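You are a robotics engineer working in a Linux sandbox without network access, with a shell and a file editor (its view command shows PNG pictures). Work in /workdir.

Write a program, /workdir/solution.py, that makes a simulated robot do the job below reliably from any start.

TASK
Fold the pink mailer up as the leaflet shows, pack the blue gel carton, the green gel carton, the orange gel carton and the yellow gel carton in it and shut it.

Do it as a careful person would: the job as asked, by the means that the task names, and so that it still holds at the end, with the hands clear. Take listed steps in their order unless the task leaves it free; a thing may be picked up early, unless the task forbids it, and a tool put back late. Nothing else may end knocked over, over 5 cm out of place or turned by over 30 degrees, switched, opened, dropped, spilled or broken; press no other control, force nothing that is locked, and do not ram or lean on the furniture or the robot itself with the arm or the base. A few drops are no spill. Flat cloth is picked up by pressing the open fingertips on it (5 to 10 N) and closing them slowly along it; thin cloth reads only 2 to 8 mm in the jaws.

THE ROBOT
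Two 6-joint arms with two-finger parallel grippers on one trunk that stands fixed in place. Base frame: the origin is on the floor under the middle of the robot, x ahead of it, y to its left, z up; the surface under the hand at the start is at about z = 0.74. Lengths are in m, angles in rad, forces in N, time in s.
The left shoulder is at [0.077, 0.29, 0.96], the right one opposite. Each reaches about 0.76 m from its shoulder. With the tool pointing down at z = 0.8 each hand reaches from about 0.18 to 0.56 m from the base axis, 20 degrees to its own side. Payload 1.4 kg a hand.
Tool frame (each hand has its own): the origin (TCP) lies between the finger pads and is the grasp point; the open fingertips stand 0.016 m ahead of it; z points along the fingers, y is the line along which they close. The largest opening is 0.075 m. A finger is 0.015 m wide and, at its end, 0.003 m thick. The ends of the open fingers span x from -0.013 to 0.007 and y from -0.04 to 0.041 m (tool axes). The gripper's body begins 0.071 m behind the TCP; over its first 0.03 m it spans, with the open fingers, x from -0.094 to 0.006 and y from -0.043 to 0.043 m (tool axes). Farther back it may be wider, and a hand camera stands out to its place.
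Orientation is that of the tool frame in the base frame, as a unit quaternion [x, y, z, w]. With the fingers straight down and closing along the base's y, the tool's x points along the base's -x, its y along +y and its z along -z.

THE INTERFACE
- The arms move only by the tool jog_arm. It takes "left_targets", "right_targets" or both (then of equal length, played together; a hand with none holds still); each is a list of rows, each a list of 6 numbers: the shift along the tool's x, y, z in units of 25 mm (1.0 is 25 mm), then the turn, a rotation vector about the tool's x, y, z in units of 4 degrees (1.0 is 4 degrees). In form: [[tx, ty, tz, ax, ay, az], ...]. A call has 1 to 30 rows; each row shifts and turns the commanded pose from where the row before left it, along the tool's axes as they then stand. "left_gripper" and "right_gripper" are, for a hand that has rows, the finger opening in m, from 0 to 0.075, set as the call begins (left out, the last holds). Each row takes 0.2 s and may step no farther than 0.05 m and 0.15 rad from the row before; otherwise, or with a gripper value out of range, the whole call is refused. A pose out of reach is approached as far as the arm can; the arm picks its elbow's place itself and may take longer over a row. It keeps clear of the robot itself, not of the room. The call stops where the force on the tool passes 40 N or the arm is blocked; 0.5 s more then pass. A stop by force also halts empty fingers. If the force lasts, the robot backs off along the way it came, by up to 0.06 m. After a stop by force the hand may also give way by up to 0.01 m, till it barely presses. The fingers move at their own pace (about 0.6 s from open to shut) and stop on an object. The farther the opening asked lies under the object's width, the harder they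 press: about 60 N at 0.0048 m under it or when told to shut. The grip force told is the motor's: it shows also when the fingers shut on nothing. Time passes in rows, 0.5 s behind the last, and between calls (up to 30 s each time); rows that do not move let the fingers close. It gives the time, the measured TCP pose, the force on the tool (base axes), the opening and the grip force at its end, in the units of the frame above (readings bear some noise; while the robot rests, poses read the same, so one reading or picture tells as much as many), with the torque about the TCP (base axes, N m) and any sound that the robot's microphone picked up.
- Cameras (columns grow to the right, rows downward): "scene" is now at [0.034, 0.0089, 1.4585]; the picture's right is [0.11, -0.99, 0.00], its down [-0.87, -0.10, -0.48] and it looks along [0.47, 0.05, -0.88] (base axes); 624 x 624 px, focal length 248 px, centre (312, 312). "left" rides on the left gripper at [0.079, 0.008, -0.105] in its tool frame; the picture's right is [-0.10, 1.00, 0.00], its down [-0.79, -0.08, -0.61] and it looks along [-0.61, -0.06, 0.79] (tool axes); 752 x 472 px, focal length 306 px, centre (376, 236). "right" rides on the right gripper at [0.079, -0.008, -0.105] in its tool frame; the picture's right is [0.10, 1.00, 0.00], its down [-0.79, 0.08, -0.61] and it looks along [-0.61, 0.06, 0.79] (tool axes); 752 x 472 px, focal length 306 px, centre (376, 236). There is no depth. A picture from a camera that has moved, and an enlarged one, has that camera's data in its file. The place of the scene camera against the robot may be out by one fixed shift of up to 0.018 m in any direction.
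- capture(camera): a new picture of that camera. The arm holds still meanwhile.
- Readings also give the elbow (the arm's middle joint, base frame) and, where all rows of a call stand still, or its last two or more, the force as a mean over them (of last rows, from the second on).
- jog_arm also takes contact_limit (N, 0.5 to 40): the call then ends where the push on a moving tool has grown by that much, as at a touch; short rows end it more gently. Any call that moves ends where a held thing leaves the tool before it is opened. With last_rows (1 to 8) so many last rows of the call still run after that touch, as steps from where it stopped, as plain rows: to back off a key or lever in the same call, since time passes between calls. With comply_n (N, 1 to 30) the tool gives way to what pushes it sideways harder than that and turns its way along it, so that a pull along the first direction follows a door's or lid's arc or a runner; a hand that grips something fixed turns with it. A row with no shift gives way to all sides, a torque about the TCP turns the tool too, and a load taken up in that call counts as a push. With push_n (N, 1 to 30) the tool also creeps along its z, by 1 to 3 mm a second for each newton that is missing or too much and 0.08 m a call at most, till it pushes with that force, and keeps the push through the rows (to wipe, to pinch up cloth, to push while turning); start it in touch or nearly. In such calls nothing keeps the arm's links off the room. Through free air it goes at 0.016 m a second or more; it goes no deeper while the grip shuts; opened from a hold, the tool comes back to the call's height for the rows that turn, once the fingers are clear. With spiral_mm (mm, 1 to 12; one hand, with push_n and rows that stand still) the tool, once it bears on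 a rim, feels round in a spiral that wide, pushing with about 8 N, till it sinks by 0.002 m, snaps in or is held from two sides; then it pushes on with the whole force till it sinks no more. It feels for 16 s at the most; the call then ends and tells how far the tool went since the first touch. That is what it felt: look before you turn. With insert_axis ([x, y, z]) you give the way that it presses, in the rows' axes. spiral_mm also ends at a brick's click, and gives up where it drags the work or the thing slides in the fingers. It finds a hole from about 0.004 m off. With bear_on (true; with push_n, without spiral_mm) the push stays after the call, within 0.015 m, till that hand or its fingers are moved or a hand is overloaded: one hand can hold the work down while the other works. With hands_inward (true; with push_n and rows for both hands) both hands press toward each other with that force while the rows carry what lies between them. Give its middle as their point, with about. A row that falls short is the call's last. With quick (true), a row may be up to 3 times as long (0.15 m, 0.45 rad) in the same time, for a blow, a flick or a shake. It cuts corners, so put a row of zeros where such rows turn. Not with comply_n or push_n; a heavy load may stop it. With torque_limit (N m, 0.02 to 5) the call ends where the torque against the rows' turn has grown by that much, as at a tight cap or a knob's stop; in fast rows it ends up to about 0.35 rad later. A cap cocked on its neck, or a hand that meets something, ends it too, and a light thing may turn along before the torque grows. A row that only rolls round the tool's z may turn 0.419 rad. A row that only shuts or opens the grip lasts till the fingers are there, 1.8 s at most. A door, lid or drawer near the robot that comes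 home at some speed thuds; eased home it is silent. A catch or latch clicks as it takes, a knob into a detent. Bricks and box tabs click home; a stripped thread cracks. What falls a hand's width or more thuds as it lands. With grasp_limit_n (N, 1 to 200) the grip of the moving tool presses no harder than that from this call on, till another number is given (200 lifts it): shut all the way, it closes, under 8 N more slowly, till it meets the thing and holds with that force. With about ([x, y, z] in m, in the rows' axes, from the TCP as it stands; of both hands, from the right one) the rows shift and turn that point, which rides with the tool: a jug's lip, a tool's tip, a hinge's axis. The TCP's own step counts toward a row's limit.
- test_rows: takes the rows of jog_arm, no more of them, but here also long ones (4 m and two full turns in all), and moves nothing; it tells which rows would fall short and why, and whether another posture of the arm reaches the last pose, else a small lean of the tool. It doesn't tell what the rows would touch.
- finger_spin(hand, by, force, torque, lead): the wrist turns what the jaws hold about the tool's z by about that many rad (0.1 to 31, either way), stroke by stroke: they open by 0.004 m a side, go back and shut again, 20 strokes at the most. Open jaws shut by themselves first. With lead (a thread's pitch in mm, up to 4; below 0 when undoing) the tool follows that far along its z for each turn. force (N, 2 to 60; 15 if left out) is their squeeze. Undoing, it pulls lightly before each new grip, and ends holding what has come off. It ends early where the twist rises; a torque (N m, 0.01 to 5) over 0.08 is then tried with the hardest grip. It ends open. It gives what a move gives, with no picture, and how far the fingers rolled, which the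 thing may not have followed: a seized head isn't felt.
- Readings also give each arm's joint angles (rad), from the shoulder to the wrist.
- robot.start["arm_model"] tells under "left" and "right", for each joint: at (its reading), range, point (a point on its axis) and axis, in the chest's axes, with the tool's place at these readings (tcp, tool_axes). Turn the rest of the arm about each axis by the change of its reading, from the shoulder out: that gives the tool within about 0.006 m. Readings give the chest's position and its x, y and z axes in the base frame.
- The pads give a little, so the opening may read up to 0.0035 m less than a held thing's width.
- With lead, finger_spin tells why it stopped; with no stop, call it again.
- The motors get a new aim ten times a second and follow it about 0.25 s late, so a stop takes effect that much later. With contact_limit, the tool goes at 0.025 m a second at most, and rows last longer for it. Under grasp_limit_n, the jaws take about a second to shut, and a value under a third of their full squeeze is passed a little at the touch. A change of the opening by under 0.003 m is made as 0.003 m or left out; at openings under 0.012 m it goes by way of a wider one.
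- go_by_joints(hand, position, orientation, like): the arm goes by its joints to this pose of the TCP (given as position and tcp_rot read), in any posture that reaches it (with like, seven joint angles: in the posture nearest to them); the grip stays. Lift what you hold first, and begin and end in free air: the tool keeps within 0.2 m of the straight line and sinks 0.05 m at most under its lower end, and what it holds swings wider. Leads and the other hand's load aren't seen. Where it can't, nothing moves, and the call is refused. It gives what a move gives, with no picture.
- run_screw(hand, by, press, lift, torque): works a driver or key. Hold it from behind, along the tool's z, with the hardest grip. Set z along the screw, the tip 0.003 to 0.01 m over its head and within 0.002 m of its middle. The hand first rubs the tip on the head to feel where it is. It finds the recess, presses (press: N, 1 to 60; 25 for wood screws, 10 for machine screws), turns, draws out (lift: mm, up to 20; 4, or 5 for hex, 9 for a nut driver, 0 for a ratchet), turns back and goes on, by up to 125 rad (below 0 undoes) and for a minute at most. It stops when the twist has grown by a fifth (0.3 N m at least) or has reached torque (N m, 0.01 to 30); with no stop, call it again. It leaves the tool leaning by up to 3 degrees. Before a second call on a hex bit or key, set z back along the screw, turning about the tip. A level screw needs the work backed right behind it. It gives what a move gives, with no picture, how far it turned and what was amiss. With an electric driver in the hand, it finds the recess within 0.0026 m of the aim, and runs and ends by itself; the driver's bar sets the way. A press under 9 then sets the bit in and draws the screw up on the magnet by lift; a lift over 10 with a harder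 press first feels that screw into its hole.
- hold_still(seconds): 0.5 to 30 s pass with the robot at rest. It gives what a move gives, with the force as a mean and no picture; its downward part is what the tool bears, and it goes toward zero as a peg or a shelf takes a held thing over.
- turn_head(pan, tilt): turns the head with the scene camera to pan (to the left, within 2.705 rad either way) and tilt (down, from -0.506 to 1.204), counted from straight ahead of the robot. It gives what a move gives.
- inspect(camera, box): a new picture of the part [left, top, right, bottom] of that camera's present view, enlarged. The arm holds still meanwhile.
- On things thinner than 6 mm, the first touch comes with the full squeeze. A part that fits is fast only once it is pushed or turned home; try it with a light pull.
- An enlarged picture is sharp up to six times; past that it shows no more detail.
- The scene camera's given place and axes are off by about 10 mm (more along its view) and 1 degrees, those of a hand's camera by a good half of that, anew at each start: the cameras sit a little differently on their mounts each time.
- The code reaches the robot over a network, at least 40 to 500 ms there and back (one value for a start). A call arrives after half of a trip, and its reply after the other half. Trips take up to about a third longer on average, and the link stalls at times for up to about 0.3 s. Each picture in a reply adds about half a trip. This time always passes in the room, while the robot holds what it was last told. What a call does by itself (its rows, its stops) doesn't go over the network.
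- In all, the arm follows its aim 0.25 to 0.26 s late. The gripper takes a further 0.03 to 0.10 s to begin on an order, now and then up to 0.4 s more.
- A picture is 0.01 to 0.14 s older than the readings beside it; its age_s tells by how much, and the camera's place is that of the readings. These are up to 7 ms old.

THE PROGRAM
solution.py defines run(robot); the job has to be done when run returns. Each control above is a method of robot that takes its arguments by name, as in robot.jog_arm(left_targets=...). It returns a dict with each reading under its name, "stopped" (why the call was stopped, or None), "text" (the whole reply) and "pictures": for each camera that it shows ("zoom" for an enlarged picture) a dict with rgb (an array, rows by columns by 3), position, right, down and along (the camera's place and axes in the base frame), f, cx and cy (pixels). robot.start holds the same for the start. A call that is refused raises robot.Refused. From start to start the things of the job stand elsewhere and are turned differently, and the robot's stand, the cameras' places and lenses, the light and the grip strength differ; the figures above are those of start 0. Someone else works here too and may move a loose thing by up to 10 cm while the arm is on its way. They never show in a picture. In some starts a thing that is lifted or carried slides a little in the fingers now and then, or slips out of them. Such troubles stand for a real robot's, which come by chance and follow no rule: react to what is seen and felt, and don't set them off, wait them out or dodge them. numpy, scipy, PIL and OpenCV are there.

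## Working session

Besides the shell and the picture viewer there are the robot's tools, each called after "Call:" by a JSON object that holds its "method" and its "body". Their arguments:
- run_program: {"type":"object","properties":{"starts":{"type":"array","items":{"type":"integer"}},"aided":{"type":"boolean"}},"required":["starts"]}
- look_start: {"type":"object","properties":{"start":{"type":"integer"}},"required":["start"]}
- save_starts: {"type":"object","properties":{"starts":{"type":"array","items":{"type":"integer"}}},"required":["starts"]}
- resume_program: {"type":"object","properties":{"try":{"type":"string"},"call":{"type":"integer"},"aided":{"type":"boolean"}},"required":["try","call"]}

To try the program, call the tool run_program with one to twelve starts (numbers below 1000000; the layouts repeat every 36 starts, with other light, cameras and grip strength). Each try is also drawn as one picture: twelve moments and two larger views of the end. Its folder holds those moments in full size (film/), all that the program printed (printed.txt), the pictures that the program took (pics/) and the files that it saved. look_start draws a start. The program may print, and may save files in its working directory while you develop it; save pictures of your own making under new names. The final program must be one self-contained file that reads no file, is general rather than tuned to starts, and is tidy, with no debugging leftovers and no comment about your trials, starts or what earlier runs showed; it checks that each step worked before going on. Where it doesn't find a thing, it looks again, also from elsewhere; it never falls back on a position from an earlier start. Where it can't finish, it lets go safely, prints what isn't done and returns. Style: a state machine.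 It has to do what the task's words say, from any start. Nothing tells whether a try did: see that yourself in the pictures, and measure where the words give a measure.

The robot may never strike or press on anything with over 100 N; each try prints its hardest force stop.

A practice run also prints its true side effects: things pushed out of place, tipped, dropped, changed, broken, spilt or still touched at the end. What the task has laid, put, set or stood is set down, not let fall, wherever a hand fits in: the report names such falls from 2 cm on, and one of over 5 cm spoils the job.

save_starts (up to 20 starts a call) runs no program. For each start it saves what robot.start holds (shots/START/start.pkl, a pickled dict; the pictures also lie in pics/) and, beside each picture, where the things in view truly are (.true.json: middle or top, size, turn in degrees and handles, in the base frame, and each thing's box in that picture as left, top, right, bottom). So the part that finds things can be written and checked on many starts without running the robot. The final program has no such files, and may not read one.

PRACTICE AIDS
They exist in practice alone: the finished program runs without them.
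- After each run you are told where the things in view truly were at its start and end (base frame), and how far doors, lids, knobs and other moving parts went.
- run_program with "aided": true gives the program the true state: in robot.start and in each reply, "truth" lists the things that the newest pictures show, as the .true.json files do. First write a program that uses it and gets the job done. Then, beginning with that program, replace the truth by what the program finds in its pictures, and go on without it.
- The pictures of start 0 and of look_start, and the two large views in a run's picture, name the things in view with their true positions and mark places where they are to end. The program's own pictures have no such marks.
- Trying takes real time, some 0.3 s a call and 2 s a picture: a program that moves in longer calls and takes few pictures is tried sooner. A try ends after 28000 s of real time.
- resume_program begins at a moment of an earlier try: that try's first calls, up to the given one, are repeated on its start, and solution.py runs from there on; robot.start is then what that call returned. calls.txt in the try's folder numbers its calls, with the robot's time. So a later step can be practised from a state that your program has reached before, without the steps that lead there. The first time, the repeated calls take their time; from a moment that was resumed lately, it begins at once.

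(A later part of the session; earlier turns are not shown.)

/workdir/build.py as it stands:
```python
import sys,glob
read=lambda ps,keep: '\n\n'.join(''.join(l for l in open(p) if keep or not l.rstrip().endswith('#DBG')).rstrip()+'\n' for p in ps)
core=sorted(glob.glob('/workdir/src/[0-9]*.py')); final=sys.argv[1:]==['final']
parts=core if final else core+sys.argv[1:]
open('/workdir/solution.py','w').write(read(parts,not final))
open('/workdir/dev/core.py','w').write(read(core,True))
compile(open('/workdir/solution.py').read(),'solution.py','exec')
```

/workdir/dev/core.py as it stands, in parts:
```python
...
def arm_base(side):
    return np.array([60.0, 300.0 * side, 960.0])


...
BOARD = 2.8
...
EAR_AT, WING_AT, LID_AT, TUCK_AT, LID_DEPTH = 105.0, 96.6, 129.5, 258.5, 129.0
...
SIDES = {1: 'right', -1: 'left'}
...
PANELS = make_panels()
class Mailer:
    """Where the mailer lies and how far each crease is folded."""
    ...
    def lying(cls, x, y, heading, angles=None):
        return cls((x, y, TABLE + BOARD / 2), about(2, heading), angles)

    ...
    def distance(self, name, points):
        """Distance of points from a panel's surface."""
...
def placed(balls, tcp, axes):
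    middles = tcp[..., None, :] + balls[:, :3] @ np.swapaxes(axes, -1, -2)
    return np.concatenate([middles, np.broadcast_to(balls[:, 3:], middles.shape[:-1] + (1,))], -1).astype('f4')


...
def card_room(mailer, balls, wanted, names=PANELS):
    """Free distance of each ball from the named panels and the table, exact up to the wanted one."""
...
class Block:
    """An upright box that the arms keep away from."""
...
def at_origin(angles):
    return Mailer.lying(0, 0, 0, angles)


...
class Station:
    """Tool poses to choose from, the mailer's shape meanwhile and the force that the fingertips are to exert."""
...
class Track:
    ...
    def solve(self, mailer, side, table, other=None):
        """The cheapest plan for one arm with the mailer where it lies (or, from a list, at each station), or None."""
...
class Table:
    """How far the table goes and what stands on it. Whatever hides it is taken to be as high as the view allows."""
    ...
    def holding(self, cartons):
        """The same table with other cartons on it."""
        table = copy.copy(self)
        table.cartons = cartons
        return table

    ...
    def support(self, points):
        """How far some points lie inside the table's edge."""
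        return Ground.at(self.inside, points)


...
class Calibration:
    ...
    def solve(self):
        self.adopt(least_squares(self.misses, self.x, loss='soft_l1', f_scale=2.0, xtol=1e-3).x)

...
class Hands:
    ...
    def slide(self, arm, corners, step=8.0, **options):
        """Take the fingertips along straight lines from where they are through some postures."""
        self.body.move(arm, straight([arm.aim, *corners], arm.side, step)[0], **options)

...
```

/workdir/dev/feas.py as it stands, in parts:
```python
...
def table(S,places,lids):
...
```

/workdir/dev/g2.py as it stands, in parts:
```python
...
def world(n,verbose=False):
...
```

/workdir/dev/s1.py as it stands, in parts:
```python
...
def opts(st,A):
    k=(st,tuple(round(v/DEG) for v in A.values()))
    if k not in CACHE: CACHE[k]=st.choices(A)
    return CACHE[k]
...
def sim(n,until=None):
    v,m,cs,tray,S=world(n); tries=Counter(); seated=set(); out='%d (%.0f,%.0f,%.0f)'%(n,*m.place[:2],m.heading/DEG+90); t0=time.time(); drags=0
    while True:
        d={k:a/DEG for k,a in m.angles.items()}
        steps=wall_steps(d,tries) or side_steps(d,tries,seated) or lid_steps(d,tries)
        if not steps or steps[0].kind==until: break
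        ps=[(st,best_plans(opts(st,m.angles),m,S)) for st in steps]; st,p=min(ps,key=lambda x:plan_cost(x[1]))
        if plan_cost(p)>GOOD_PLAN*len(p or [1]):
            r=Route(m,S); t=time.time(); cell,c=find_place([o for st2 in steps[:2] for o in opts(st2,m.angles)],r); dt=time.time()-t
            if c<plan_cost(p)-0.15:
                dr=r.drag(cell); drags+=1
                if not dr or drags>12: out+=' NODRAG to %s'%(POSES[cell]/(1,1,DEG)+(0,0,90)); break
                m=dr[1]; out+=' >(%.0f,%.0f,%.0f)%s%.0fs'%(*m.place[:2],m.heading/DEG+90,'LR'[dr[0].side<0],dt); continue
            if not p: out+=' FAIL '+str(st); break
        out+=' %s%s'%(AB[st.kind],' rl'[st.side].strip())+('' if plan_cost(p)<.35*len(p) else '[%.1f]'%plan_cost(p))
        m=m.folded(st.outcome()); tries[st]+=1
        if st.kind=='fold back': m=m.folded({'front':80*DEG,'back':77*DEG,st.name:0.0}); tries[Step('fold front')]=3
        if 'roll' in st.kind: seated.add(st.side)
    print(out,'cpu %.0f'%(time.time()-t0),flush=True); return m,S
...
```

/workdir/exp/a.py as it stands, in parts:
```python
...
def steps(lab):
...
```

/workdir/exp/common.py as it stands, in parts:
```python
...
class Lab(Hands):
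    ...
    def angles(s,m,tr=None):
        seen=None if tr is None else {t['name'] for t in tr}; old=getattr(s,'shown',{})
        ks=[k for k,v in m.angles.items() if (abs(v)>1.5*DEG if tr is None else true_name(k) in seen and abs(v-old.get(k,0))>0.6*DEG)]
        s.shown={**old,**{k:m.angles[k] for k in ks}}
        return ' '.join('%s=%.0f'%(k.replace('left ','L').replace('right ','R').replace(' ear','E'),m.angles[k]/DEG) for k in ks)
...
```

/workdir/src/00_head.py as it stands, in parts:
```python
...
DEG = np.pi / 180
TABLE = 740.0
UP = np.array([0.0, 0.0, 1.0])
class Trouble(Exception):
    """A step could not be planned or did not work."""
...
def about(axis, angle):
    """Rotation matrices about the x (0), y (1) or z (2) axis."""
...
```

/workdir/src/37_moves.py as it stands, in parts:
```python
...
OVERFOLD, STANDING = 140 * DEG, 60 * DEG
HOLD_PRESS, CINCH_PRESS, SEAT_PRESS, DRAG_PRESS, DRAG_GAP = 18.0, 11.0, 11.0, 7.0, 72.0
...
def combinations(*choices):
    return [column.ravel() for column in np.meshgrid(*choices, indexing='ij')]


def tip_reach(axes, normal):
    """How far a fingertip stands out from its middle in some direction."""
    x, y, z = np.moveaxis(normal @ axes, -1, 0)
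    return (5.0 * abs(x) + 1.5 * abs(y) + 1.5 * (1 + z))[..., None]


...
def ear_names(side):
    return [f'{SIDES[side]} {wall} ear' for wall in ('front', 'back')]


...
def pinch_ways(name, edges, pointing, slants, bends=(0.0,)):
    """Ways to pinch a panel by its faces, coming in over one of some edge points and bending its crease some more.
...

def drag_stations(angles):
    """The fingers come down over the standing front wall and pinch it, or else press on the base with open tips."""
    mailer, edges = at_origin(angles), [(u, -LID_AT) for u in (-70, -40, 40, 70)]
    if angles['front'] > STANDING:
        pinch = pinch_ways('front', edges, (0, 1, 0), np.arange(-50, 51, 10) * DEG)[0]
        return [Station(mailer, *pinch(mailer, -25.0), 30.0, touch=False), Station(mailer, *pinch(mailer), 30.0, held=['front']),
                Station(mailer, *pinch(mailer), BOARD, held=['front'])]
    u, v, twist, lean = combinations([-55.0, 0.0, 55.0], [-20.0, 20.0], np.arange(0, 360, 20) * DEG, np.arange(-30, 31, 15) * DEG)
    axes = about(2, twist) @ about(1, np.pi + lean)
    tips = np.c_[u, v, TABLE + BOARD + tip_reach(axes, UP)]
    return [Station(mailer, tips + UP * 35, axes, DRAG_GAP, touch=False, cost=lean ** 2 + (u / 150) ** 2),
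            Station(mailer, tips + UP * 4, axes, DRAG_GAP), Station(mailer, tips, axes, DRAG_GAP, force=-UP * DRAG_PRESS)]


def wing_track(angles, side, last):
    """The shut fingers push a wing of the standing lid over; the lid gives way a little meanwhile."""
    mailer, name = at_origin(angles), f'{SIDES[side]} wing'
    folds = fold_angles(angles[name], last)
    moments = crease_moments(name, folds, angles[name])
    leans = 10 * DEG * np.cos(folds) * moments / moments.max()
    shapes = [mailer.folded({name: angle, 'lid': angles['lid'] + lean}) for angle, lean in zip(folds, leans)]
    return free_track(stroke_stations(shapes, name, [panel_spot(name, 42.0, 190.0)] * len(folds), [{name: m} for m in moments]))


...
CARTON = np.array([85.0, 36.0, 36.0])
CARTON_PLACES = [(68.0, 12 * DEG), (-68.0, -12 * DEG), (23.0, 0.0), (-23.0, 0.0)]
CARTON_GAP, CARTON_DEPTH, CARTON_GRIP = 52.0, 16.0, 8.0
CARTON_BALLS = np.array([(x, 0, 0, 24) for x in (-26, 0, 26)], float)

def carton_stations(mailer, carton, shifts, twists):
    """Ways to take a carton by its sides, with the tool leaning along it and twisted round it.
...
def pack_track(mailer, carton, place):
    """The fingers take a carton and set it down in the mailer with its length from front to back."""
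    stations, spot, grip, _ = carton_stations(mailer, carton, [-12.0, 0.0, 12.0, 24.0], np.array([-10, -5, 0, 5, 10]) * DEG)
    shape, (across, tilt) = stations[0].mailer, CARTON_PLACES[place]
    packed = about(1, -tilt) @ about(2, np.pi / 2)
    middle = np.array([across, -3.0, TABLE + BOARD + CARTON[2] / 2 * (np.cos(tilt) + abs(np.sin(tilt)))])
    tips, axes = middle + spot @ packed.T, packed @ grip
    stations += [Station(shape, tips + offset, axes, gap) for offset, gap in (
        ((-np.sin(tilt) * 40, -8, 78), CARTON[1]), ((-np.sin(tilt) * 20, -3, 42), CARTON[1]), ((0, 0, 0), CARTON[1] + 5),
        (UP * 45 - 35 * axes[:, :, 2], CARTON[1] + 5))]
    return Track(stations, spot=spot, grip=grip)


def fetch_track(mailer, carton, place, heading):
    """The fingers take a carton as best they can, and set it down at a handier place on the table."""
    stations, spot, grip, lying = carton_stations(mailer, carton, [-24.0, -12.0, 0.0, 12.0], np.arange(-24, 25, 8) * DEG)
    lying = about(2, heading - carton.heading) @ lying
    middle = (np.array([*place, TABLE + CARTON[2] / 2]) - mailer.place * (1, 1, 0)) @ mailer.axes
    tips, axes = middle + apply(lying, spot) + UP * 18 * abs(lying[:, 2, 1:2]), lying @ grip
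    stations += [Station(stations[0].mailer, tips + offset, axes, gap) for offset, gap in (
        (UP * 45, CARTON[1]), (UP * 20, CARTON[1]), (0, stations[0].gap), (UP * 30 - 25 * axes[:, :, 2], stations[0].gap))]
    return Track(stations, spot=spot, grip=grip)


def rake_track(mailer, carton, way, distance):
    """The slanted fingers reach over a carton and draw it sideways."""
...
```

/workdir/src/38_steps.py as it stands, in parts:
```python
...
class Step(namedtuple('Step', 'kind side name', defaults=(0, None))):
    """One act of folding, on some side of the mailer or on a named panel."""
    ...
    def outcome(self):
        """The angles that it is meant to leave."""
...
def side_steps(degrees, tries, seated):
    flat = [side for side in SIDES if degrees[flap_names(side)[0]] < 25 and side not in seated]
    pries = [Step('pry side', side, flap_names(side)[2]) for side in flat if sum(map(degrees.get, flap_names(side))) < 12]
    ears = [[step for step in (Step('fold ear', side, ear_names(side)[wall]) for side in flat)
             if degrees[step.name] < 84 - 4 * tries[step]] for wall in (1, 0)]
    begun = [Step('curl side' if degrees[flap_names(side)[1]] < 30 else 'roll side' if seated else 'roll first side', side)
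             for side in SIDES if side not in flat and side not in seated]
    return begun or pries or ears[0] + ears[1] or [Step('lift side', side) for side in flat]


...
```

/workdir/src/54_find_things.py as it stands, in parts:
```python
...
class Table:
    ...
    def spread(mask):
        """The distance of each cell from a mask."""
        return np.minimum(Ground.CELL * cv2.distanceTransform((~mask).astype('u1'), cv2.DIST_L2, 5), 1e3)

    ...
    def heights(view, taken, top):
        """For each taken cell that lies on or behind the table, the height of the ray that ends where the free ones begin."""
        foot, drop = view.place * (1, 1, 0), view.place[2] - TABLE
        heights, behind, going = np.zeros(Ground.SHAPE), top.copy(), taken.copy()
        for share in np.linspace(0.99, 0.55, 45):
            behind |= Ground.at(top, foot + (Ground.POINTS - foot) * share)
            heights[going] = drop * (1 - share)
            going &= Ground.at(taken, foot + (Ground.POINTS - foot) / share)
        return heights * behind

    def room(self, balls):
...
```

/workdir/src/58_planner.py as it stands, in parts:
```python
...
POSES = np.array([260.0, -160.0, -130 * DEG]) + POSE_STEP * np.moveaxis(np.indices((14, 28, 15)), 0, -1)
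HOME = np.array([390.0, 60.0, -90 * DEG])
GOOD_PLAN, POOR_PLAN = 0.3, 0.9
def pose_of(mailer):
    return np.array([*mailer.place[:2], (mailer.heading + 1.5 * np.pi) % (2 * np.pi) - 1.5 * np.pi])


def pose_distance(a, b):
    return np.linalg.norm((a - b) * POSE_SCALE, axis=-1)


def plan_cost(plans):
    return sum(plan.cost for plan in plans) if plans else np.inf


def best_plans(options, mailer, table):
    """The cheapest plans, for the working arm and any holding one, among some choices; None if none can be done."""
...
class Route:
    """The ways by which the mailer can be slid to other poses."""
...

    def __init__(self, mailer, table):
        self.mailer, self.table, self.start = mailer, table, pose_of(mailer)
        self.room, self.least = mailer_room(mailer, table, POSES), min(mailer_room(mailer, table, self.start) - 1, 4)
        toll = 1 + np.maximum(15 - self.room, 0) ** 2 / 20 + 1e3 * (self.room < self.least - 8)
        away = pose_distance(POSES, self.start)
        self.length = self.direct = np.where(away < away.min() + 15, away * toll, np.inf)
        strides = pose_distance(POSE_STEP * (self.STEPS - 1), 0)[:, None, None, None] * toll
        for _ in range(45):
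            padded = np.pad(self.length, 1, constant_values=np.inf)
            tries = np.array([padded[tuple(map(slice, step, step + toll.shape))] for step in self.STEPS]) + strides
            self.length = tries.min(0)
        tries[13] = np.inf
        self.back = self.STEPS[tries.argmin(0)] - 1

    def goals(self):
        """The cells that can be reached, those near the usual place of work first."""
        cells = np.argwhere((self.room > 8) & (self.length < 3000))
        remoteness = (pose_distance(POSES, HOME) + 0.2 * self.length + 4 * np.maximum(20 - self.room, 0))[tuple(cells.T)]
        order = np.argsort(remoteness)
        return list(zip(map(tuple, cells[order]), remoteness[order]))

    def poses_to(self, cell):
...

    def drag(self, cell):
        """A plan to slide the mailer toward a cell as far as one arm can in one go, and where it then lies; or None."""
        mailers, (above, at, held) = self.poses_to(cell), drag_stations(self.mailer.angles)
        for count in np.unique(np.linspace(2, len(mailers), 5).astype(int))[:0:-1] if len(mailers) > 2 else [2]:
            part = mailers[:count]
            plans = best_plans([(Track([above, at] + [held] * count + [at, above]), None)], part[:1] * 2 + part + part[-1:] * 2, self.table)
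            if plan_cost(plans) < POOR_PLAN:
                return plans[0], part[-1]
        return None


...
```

```bash
cd /workdir && python3 - <<'E'
import sys; sys.path.insert(0,'/workdir/dev'); from ed import *
cut('src/37_moves.py','def drag_stations','def wing_track','''def pinch_drag(angles):
    """The fingers come down over the standing front wall and pinch it."""
    mailer, edges = at_origin(angles), [(u, -LID_AT) for u in (-70, -40, 40, 70)]
    pinch = pinch_ways('front', edges, (0, 1, 0), np.arange(-50, 51, 10) * DEG)[0]
    return [Station(mailer, *pinch(mailer, -25.0), 30.0, touch=False), Station(mailer, *pinch(mailer), 30.0, held=['front']),
            Station(mailer, *pinch(mailer), BOARD, held=['front'])]


def press_drag(angles):
    """The open fingertips press on the card, which sticks to them better than to the table."""
    mailer, depths = at_origin(angles), [-20.0, 20.0] + [100.0, 170.0] * int(angles['back'] < 4 * DEG)
    u, v, twist, lean = combinations([-55.0, 0.0, 55.0], depths, np.arange(0, 360, 24) * DEG, np.arange(-36, 37, 18) * DEG)
    axes = about(2, twist) @ about(1, np.pi + lean)
    tips, cost = np.c_[u, v, TABLE + BOARD + tip_reach(axes, UP)], 1.5 + lean ** 2 + (u / 150) ** 2 + (v / 200) ** 2
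    return [Station(mailer, tips + UP * 35, axes, DRAG_GAP, touch=False, cost=cost),
            Station(mailer, tips + UP * 4, axes, DRAG_GAP), Station(mailer, tips, axes, DRAG_GAP, force=-UP * DRAG_PRESS)]


''')
sub('src/38_steps.py',"or [Step('lift side', side) for side in flat]","or [Step('lift side', side) for side in flat[:1]]")
sub('src/58_planner.py','''    def __init__(self, mailer, table):
        self.mailer, self.table, self.start = mailer, table, pose_of(mailer)
''','''    def __init__(self, mailer, table, empty):
        self.mailer, self.table, self.start = mailer, table, pose_of(mailer)
        self.grips = [grip(mailer.angles) for grip, fits in ((pinch_drag, mailer.angles['front'] > STANDING), (press_drag, empty)) if fits]
''')
cut('src/58_planner.py','    def drag(self, cell)',None,'''    def slide(self, mailers):
        """A plan to slide the mailer through some poses, or None."""
        options = [(Track([above, at] + [held] * len(mailers) + [at, above]), None) for above, at, held in self.grips]
        plans = best_plans(options, mailers[:1] * 2 + mailers + mailers[-1:] * 2, self.table)
        return plans[0] if plan_cost(plans) < POOR_PLAN else None

    def drag(self, cell):
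        """A plan to slide the mailer toward a cell as far as one arm can in one go, and where it then lies."""
        mailers = self.poses_to(cell)
        for count in np.unique(np.ceil(np.linspace(0, len(mailers), 7)[1:]).astype(int).clip(2))[::-1]:
            plan = self.slide(mailers[:count])
            if plan:
                return plan, mailers[count - 1]
        raise Trouble('no way to slide the mailer')

    def find_place(self, options, most=80):
        """The cell in which some choices are done best, and what they cost there."""
        best, tried = (np.inf, None, np.inf), {}
        for coarse in (True, False):
            for cell, remoteness in self.goals():
                if remoteness / 500 + 0.1 > best[0] or len(tried) > most + 25 * (not coarse):
                    break
                near = [cost for other, cost in tried.items() if pose_distance(POSES[other], POSES[cell]) < 45]
                if cell not in tried and (not near if coarse else min(near, default=np.inf) < best[2] + 0.2):
                    mailer = Mailer.lying(*POSES[cell], self.mailer.angles)
                    tried[cell] = plan_cost(best_plans(options, mailer, self.table))
                    if tried[cell] + remoteness / 500 < best[0] and self.slide([mailer]):
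                        best = tried[cell] + remoteness / 500, cell, tried[cell]
        return best[1:]


def snug(block):
    """A carton as it counts when the fingers work beside it."""
    return Block(block.middle, CARTON - (0, 5, 3), block.heading)


def handy_spots(mailer, table, carton):
    """Ways to lay a carton on the free table near the mailer, the shortest moves first."""
    x, y, heading = combinations(np.arange(300, 561, 40.0), np.arange(-320, 441, 40.0), np.arange(-90, 90, 30) * DEG)
    middles = np.c_[x, y, np.full(len(x), TABLE + CARTON[2] / 2)]
    balls = placed(CARTON_BALLS, middles, about(2, heading))
    room = np.minimum(table.room(balls), card_room(mailer, balls + (0, 0, 60, 0), 80.0) + 0 * x[:, None]).min(1)
    good = np.flatnonzero((room > 25) & (table.support(balls).min(1) > 30)
                          & (np.min([mailer.distance(name, middles) for name in PANELS], axis=0) > 85))
    order = np.argsort(np.linalg.norm(middles[good] - carton.middle, axis=1) + 2 * abs(x[good] - 380) + 60 * abs(heading[good]))
    return [Block(middles[k], CARTON, heading[k]) for k in good[order]]


def carton_plan(mailer, table, place):
    """What to do next for a place in the mailer: pack a carton, fetch one nearer or rake one. Gives that, its colour and a plan."""
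    def plan(colour, tracks, neighbours=True):
        others = {other: snug(block) for other, block in table.cartons.items() if other != colour and neighbours}
        return best_plans([(track, None) for track in tracks], mailer, table.holding(others))

    cartons = sorted(table.cartons.items(), key=lambda item: min(np.linalg.norm(item[1].middle - arm_base(side)) for side in SIDES))
    found = [('pack', colour, plan(colour, [pack_track(mailer, carton, place)])) for colour, carton in cartons]
    for colour, carton in cartons:
        if min(plan_cost(plans) for *_, plans in found) < GOOD_PLAN or not plan(colour, [Track(carton_stations(mailer, carton, *FETCH_GRIPS)[0])]):
            continue
        handy = (spot for spot in handy_spots(mailer, table, carton)[:150] if plan_cost(plan(colour, [pack_track(mailer, spot, place)])) < GOOD_PLAN)
        for spot, _ in zip(handy, range(12)):
            found.append(('fetch', colour, plan(colour, [fetch_track(mailer, carton, spot, end) for end in (0, np.pi)])))
            if plan_cost(found[-1][2]) < GOOD_PLAN:
                break
    if min(plan_cost(plans) for *_, plans in found) > POOR_PLAN:
        colour, carton = cartons[0]
        way = np.sign((mailer.place - carton.middle) @ carton.axes[:, 1])
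        found.append(('rake', colour, plan(colour, [rake_track(mailer, carton, way, 55.0)])))
    kind, colour, plans = min(found, key=lambda each: plan_cost(each[2]) + 0.15 * (each[0] != 'pack'))
    if not plans:
        raise Trouble('no carton can be reached')
    return kind, colour, plans[0]
''')
sub('src/58_planner.py',"    room = np.minimum(table.room(balls), card_room(mailer, balls + (0, 0, 60, 0), 80.0) + 0 * x[:, None]).min(1)\n    good = np.flatnonzero((room > 25)","    good = np.flatnonzero((table.room(balls).min(1) > 25)")
sub('src/37_moves.py','def fetch_track(mailer, carton, place, heading):','def fetch_track(mailer, carton, goal, end):',
"carton_stations(mailer, carton, [-24.0, -12.0, 0.0, 12.0], np.arange(-24, 25, 8) * DEG)","carton_stations(mailer, carton, *FETCH_GRIPS)",
"about(2, heading - carton.heading)","about(2, goal.heading + end - carton.heading)",
"(np.array([*place, TABLE + CARTON[2] / 2]) - mailer.place * (1, 1, 0))","(goal.middle - mailer.place * (1, 1, 0))",
"Track(stations, spot=spot, grip=grip)\n\n\ndef rake","Track(stations, spot=spot, grip=grip, goal=goal)\n\n\ndef rake",
"CARTON_BALLS = ","FETCH_GRIPS = [-24.0, -12.0, 0.0, 12.0], np.arange(-24, 25, 8) * DEG\nCARTON_BALLS = ")
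sub('dev/s1.py',"r=Route(m,S); t=time.time(); cell,c=find_place([o for st2 in steps[:2] for o in opts(st2,m.angles)],r)","r=Route(m,S,True); t=time.time(); cell,c=r.find_place([o for st2 in steps[:2] for o in opts(st2,m.angles)])",
"                dr=r.drag(cell); drags+=1\n","                try: dr=r.drag(cell); drags+=1\n                except Trouble: dr=None\n")
E
python3 build.py && cat > dev/s3.py <<'E'
"offline: packing"
from s1 import *
A=dict.fromkeys(PANELS,0.0)
for sd,nm in SIDES.items():
    for e in ear_names(sd)+[nm+' wing']: A[e]=89*DEG
    A.update(Step('roll side',sd).outcome())
A.update(Step('fold tuck').outcome())
def pk(n):
    v,m,cs,tray,S=world(n); m=Mailer.lying(380,100,-90*DEG,A); t0=time.time()
    r=Route(m,S,True); cell,c=r.find_place(opts(Step('close'),A)); m=Mailer.lying(*POSES[cell],A); out='%d (%.0f,%.0f,%.0f) %.1f'%(n,*m.place[:2],m.heading/DEG+90,c); place=0
    for it in range(12):
        if not S.cartons: break
        try: kind,col,p=carton_plan(m,S,place)
        except Trouble as e: out+=' FAIL %s'%[b.middle[:2].round().tolist() for b in S.cartons.values()]; break
        out+=' %s%s%s%.1f'%(kind[0],col[0],'LR'[p.side<0],p.cost); c=S.cartons[col]
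        if kind=='pack': del S.cartons[col]; place+=1
        elif kind=='fetch': S.cartons[col]=p.track.facts['goal']; out+='(%.0f,%.0f)'%tuple(S.cartons[col].middle[:2])
        else: S.cartons[col]=Block(c.middle+55*c.axes[:,1]*np.sign((m.place-c.middle)@c.axes[:,1]),CARTON,c.heading)
    print(out,'cpu %.0f'%(time.time()-t0),flush=True)
if __name__=='__main__':
    for n in eval(sys.argv[1]): pk(n)
E
cd dev; export OMP_NUM_THREADS=1 OPENBLAS_NUM_THREADS=1 && (timeout 570 python3 s3.py "range(0,36,2)" > /tmp/o1 2>&1 & timeout 570 python3 s3.py "range(1,36,2)" > /tmp/o2 2>&1; wait; cat /tmp/o1 /tmp/o2 | sed -E 's/0\.[012]\b//g')
```

```text
0 (380,60,0)  pbR pgR poR pyR0.3 cpu 1
2 (380,60,0)  pbR pgR poR pyR cpu 1
4 (380,60,0)  fbL(380,280) pbL fgR(420,-160) pgL foR(420,-160) poL FAIL [[768.0, -122.0]] cpu 4
6 (380,60,0)  pyR poR pgR pbR cpu 1
8 (380,60,0)  pbR pgR pyR poR cpu 1
10 (380,60,0)  fgL(420,-160) pgL foL(420,-160) poL fbL(380,280) pbL fyR0.4(420,-160) pyR cpu 11
12 (380,60,0)  pbR foL0.3(420,-160) poL fyL(380,-160) pyL rgR pgR cpu 2
14 (380,40,0)  poL pgL fyL(380,240) pyL rbR0.6 fbR(420,-160) pbL cpu 1
16 (380,60,0)  pbR pyR pgR poR cpu 1
18 (380,60,0)  pbR pyL pgR foR(380,280) poL cpu 1
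20 (380,60,0)  poL fyR(500,-160) pyR fgL(380,280) pgL FAIL [[739.0, 64.0]] cpu 1
22 (380,60,0)  pbR0.3 fgR0.3(460,-160) pgR FAIL [[739.0, -121.0], [773.0, -182.0]] cpu 1
24 (380,60,0)  pgL pbL FAIL [[617.0, -49.0], [583.0, -11]] cpu 3
26 (380,60,0)  poL fbL(380,280) pbL pgR0.3 fyL(380,280) pyL cpu 1
28 (380,60,0)  fbR(340,-160) pbL FAIL [[606.0, -162.0], [654.0, -213.0], [702.0, -264.0]] cpu 1
30 (380,100,0)  pyR poR pgR rbR pbR cpu 3
32 (380,60,0)  pgL poL fbR0.3(380,-160) pbR fyL(380,-160) pyL cpu 2
34 (380,60,0)  pyR fgL0.3(380,280) pgL fbL(380,280) pbL FAIL [[596.0, -101.0]] cpu 8
1 (380,60,0)  pbR pyL pgR FAIL [[621.0, -42.0]] cpu 1
3 (380,60,0)  pbR pgR poR fyR(380,-160) pyR cpu 1
5 (380,60,0)  pbR pgR poR FAIL [[611.0, -14.0]] cpu 1
7 (380,60,0)  pbR pgR poR fyR(380,-320) pyR cpu 1
9 (380,80,20)  pgL pbL ryR pyR roR roR poR cpu 5
11 (380,60,0)  pbR pgR FAIL [[60, -44.0], [616.0, 24.0]] cpu 1
13 (380,60,0)  pbR pgR poR FAIL [[592.0, -34.0]] cpu 3
15 (380,60,0)  pgR poR pyR pbR cpu 1
17 (380,60,0)  pyR poR fgR(380,280) pgL fbL(380,280) pbL cpu 3
19 (380,60,0)  poL fgR(380,280) pgL fbR0.3(420,-160) pbL ryL0.4 fyL(380,280) pyL cpu 4
21 (380,80,0)  pbR pgR poL ryR fyL(380,280) pyL cpu 1
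23 (380,60,0)  pyR poR pgR FAIL [[581.0, 38.0]] cpu 1
25 (380,60,0)  pyR foR(380,280) poL FAIL [[746.0, 43.0], [701.0, -11.0]] cpu 2
27 (380,40,0)  pgL poL fyL0.3(420,240) pyL FAIL [[495.0, -16.0]] cpu 2
29 (360,80,0)  poR pgR pyR fbR(460,-200) pbR cpu 1
31 (380,60,0)  pbR pyR poR pgR cpu 1
33 (380,80,0)  pbL pyL pgL roR poL0.3 cpu 3
35 (380,60,0)  pyR poR pgR pbR cpu 1
```

```bash
cd /workdir/dev && cat > s4.py <<'E'
from s3 import *
def pickcost(m,c,S):
    t=Track(carton_stations(m,c,*FETCH_GRIPS)[0]); return ' '.join('%.1f'%p.cost if p else '-' for p in(t.solve(m,sd,S) for sd in SIDES))
for n,xy in((4,(768,-122)),(20,(739,64)),(22,(739,-121)),(22,(773,-182)),(24,(617,-49)),(28,(606,-162)),(28,(702,-264)),(34,(596,-101)),(1,(621,-42)),(5,(611,-14)),(11,(616,24)),(13,(592,-34)),(23,(581,38)),(25,(746,43)),(27,(495,-16))):
    v,m,cs,tray,S=world(n); c=min(cs,key=lambda c:np.linalg.norm(c.middle[:2]-xy)); S.cartons={}; E=Table()
    m=Mailer.lying(380,60,-90*DEG,A); far=Mailer.lying(0,900,0,A)
    print(n,xy,'head %.0f'%((c.heading/DEG+90)%180-90),'| all',pickcost(m,c,S),'| nofield',pickcost(m,c,E),'| nobox',pickcost(far,c,E),'| box y200',pickcost(Mailer.lying(380,200,-90*DEG,A),c,E),'| box x320',pickcost(Mailer.lying(320,60,-90*DEG,A),c,E))
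E
python3 s4.py
```

```text
4 (768, -122) head 29 | all - 0.5 | nofield - 0.5 | nobox - 0.5 | box y200 - 0.5 | box x320 - 0.5
20 (739, 64) head -54 | all - - | nofield 0.5 - | nobox 0.5 - | box y200 - - | box x320 0.5 -
22 (739, -121) head 30 | all - - | nofield - 0.2 | nobox - 0.2 | box y200 - 0.2 | box x320 - 0.2
22 (773, -182) head 26 | all - - | nofield - 0.3 | nobox - 0.3 | box y200 - 0.3 | box x320 - 0.3
24 (617, -49) head -28 | all - - | nofield - - | nobox 0.1 0.1 | box y200 0.1 0.1 | box x320 0.1 0.1
28 (606, -162) head 41 | all - - | nofield - 0.0 | nobox - 0.0 | box y200 - 0.0 | box x320 - 0.0
28 (702, -264) head 40 | all - - | nofield - 0.1 | nobox - 0.1 | box y200 - 0.1 | box x320 - 0.1
34 (596, -101) head -36 | all - 0.7 | nofield - 0.2 | nobox 0.1 0.0 | box y200 0.1 0.0 | box x320 0.1 0.0
1 (621, -42) head -20 | all - - | nofield - - | nobox 0.1 0.1 | box y200 0.1 0.1 | box x320 0.1 0.1
5 (611, -14) head -10 | all - - | nofield - - | nobox 0.0 0.0 | box y200 0.0 0.0 | box x320 0.0 0.0
11 (616, 24) head -16 | all - - | nofield - - | nobox 0.0 0.1 | box y200 0.0 0.1 | box x320 0.0 0.1
13 (592, -34) head 3 | all - 0.8 | nofield - 0.2 | nobox 0.1 0.0 | box y200 0.1 0.0 | box x320 0.3 0.1
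23 (581, 38) head 16 | all - - | nofield - - | nobox 0.0 0.0 | box y200 0.0 0.0 | box x320 0.3 0.2
25 (746, 43) head -37 | all 1.1 - | nofield 1.1 - | nobox 0.5 - | box y200 - - | box x320 0.5 -
27 (495, -16) head -66 | all - 0.3 | nofield - 0.3 | nobox 0.0 0.0 | box y200 0.1 0.0 | box x320 0.1 0.0
```

```bash
cd /workdir && python3 - <<'E'
import sys; sys.path.insert(0,'/workdir/dev'); from ed import *
sub('src/58_planner.py','''    def find_place(self, options, most=80):
        """The cell in which some choices are done best, and what they cost there."""''','''    def find_place(self, cost_at, most=80):
        """The cell in which the mailer lies best by some measure of cost, and that cost."""''',
'plan_cost(best_plans(options, mailer, self.table))','cost_at(mailer)')
cut('src/58_planner.py','def carton_plan',None,'''def single_plan(tracks, mailer, table):
    return best_plans([(track, None) for track in tracks], mailer, table)


def pick_cost(mailer, table, carton):
    return plan_cost(single_plan([Track(carton_stations(mailer, carton, *FETCH_GRIPS)[0])], mailer, table))


def packing_cost(mailer, table, place):
    """How ill the mailer lies for packing the cartons that are left."""
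    bare = table.holding({})
    costs = [plan_cost(single_plan([pack_track(mailer, carton, place)], mailer, bare)) for carton in table.cartons.values()]
    costs = [cost if cost < GOOD_PLAN else min(cost, pick_cost(mailer, bare, carton) + 0.25, 2.0)
             for cost, carton in zip(costs, table.cartons.values())]
    return (np.mean(costs) + max(costs)) / 2 + 2 * (abs(pose_of(mailer) - HOME) > (70, 150, 25 * DEG)).any()


def carton_plan(mailer, table, place):
    """What to do next for a place in the mailer: pack a carton, fetch one nearer or rake one. Gives that, its colour and a plan."""
    cartons = sorted(table.cartons.items(), key=lambda item: min(np.linalg.norm(item[1].middle - arm_base(side)) for side in SIDES))
    beside = {colour: table.holding({other: snug(block) for other, block in cartons if other != colour}) for colour, _ in cartons}
    found = [('pack', colour, single_plan([pack_track(mailer, carton, place)], mailer, beside[colour])) for colour, carton in cartons]

    def least():
        return min(plan_cost(plans) for *_, plans in found)

    for colour, carton in cartons:
        if least() > GOOD_PLAN and pick_cost(mailer, beside[colour], carton) < least():
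            handy = (spot for spot in handy_spots(mailer, beside[colour], carton)[:150]
                     if plan_cost(single_plan([pack_track(mailer, spot, place)], mailer, beside[colour])) < GOOD_PLAN)
            for spot, _ in zip(handy, range(12)):
                tracks = [fetch_track(mailer, carton, spot, end) for end in (0, np.pi)]
                found.append(('fetch', colour, single_plan(tracks, mailer, beside[colour])))
                if least() < GOOD_PLAN:
                    break
    if least() > POOR_PLAN:
        colour, carton = cartons[0]
        way = np.sign((mailer.place - carton.middle) @ carton.axes[:, 1])
        found.append(('rake', colour, single_plan([rake_track(mailer, carton, way, RAKE)], mailer, beside[colour])))
    kind, colour, plans = min(found, key=lambda each: plan_cost(each[2]) + 0.15 * (each[0] != 'pack'))
    if not plans:
        raise Trouble('no carton can be reached')
    return kind, colour, plans[0]
''')
sub('src/37_moves.py','CARTON_GAP, CARTON_DEPTH, CARTON_GRIP = 52.0, 16.0, 8.0','CARTON_GAP, CARTON_DEPTH, CARTON_GRIP, RAKE = 52.0, 16.0, 8.0, 55.0')
sub('dev/s1.py',"r.find_place([o for st2 in steps[:2] for o in opts(st2,m.angles)])","r.find_place(lambda mm:plan_cost(best_plans([o for st2 in steps[:2] for o in opts(st2,m.angles)],mm,S)))")
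sub('dev/s3.py',"r=Route(m,S,True); cell,c=r.find_place(opts(Step('close'),A)); m=Mailer.lying(*POSES[cell],A); out='%d (%.0f,%.0f,%.0f) %.1f'%(n,*m.place[:2],m.heading/DEG+90,c); place=0","out='%d'%n; place=0; m=Mailer.lying(380,60,-90*DEG,A)",
"        try: kind","""        c0=packing_cost(m,S,place)
        if c0>.5:
            cell,c=Route(m,S,not place).find_place(lambda mm:packing_cost(mm,S,place),30)
            if c<c0-.15: m=Mailer.lying(*POSES[cell],A); out+=' >(%.0f,%.0f,%.0f)%.1f'%(*m.place[:2],m.heading/DEG+90,c)
        try: kind""",
"    print(out,'cpu","    print(out,'close %.1f'%plan_cost(best_plans(opts(Step('close'),A),m,S)),'cpu")
sub('src/54_find_things.py',"        return heights * behind\n","        return np.minimum(heights, 150 + 1.5 * Table.spread(~taken)) * behind\n",
"the height of the ray that ends where the free ones begin.","the height of the ray that ends where the free ones begin.\n\n        No thing is taken to be over 150 high at its very rim.\n        ")
E
python3 build.py; cd dev; export OMP_NUM_THREADS=1 OPENBLAS_NUM_THREADS=1 && (timeout 570 python3 s3.py "4,20,22,24,28,34,10" > /tmp/o1 2>&1 & timeout 570 python3 s3.py "1,5,11,13,23,25,27,9" > /tmp/o2 2>&1; wait; cat /tmp/o1 /tmp/o2 | sed -E 's/0\.[012]\b//g')
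```

```text
4 fbL(380,280) pbL fgR(420,-160) pgL foR(420,-160) poL FAIL [[768.0, -122.0]] close  cpu 85
20 poL fyR(500,-160) pyR fgL(380,280) pgL FAIL [[739.0, 64.0]] close  cpu 72
22 pbR0.3 fgR(420,-160) pgL foR0.3(460,-160) poR FAIL [[773.0, -182.0]] close  cpu 76
24 >(360,80,0) pyR poR pgL pbL close  cpu 14
28 fbR(340,-160) pbL pgR roR0.5 foR(340,-160) poL FAIL [[702.0, -264.0]] close  cpu 92
34 >(360,60,0)0.3 pyR poR fgL(380,280) pgL fbL(380,280) pbL close  cpu 20
10 >(360,60,0)0.4 pyR foL(420,-160) poL fgL(380,280) pgL fbL(380,280) pbL close  cpu 22
1 >(360,80,0) pbR pgR pyL poR close  cpu 6
5 >(360,80,-10) pbR pgR poR pyR close  cpu 8
11 >(360,100,0) pbR pgR poR pyL close  cpu 10
13 >(380,100,10) pbR pgR poR pyR close  cpu 3
23 >(380,140,0) pyR poR pgR pbR close inf cpu 6
25 >(360,40,10)0.6 pyR foL(380,280) poL fgL(380,280) pgL FAIL [[746.0, 43.0]] close  cpu 73
27 pgL poL fbR(420,-160) pbL fyL0.3(380,280) pyL close  cpu 55
9 >(360,140,0) pgL poL pyR pbL close  cpu 18
```

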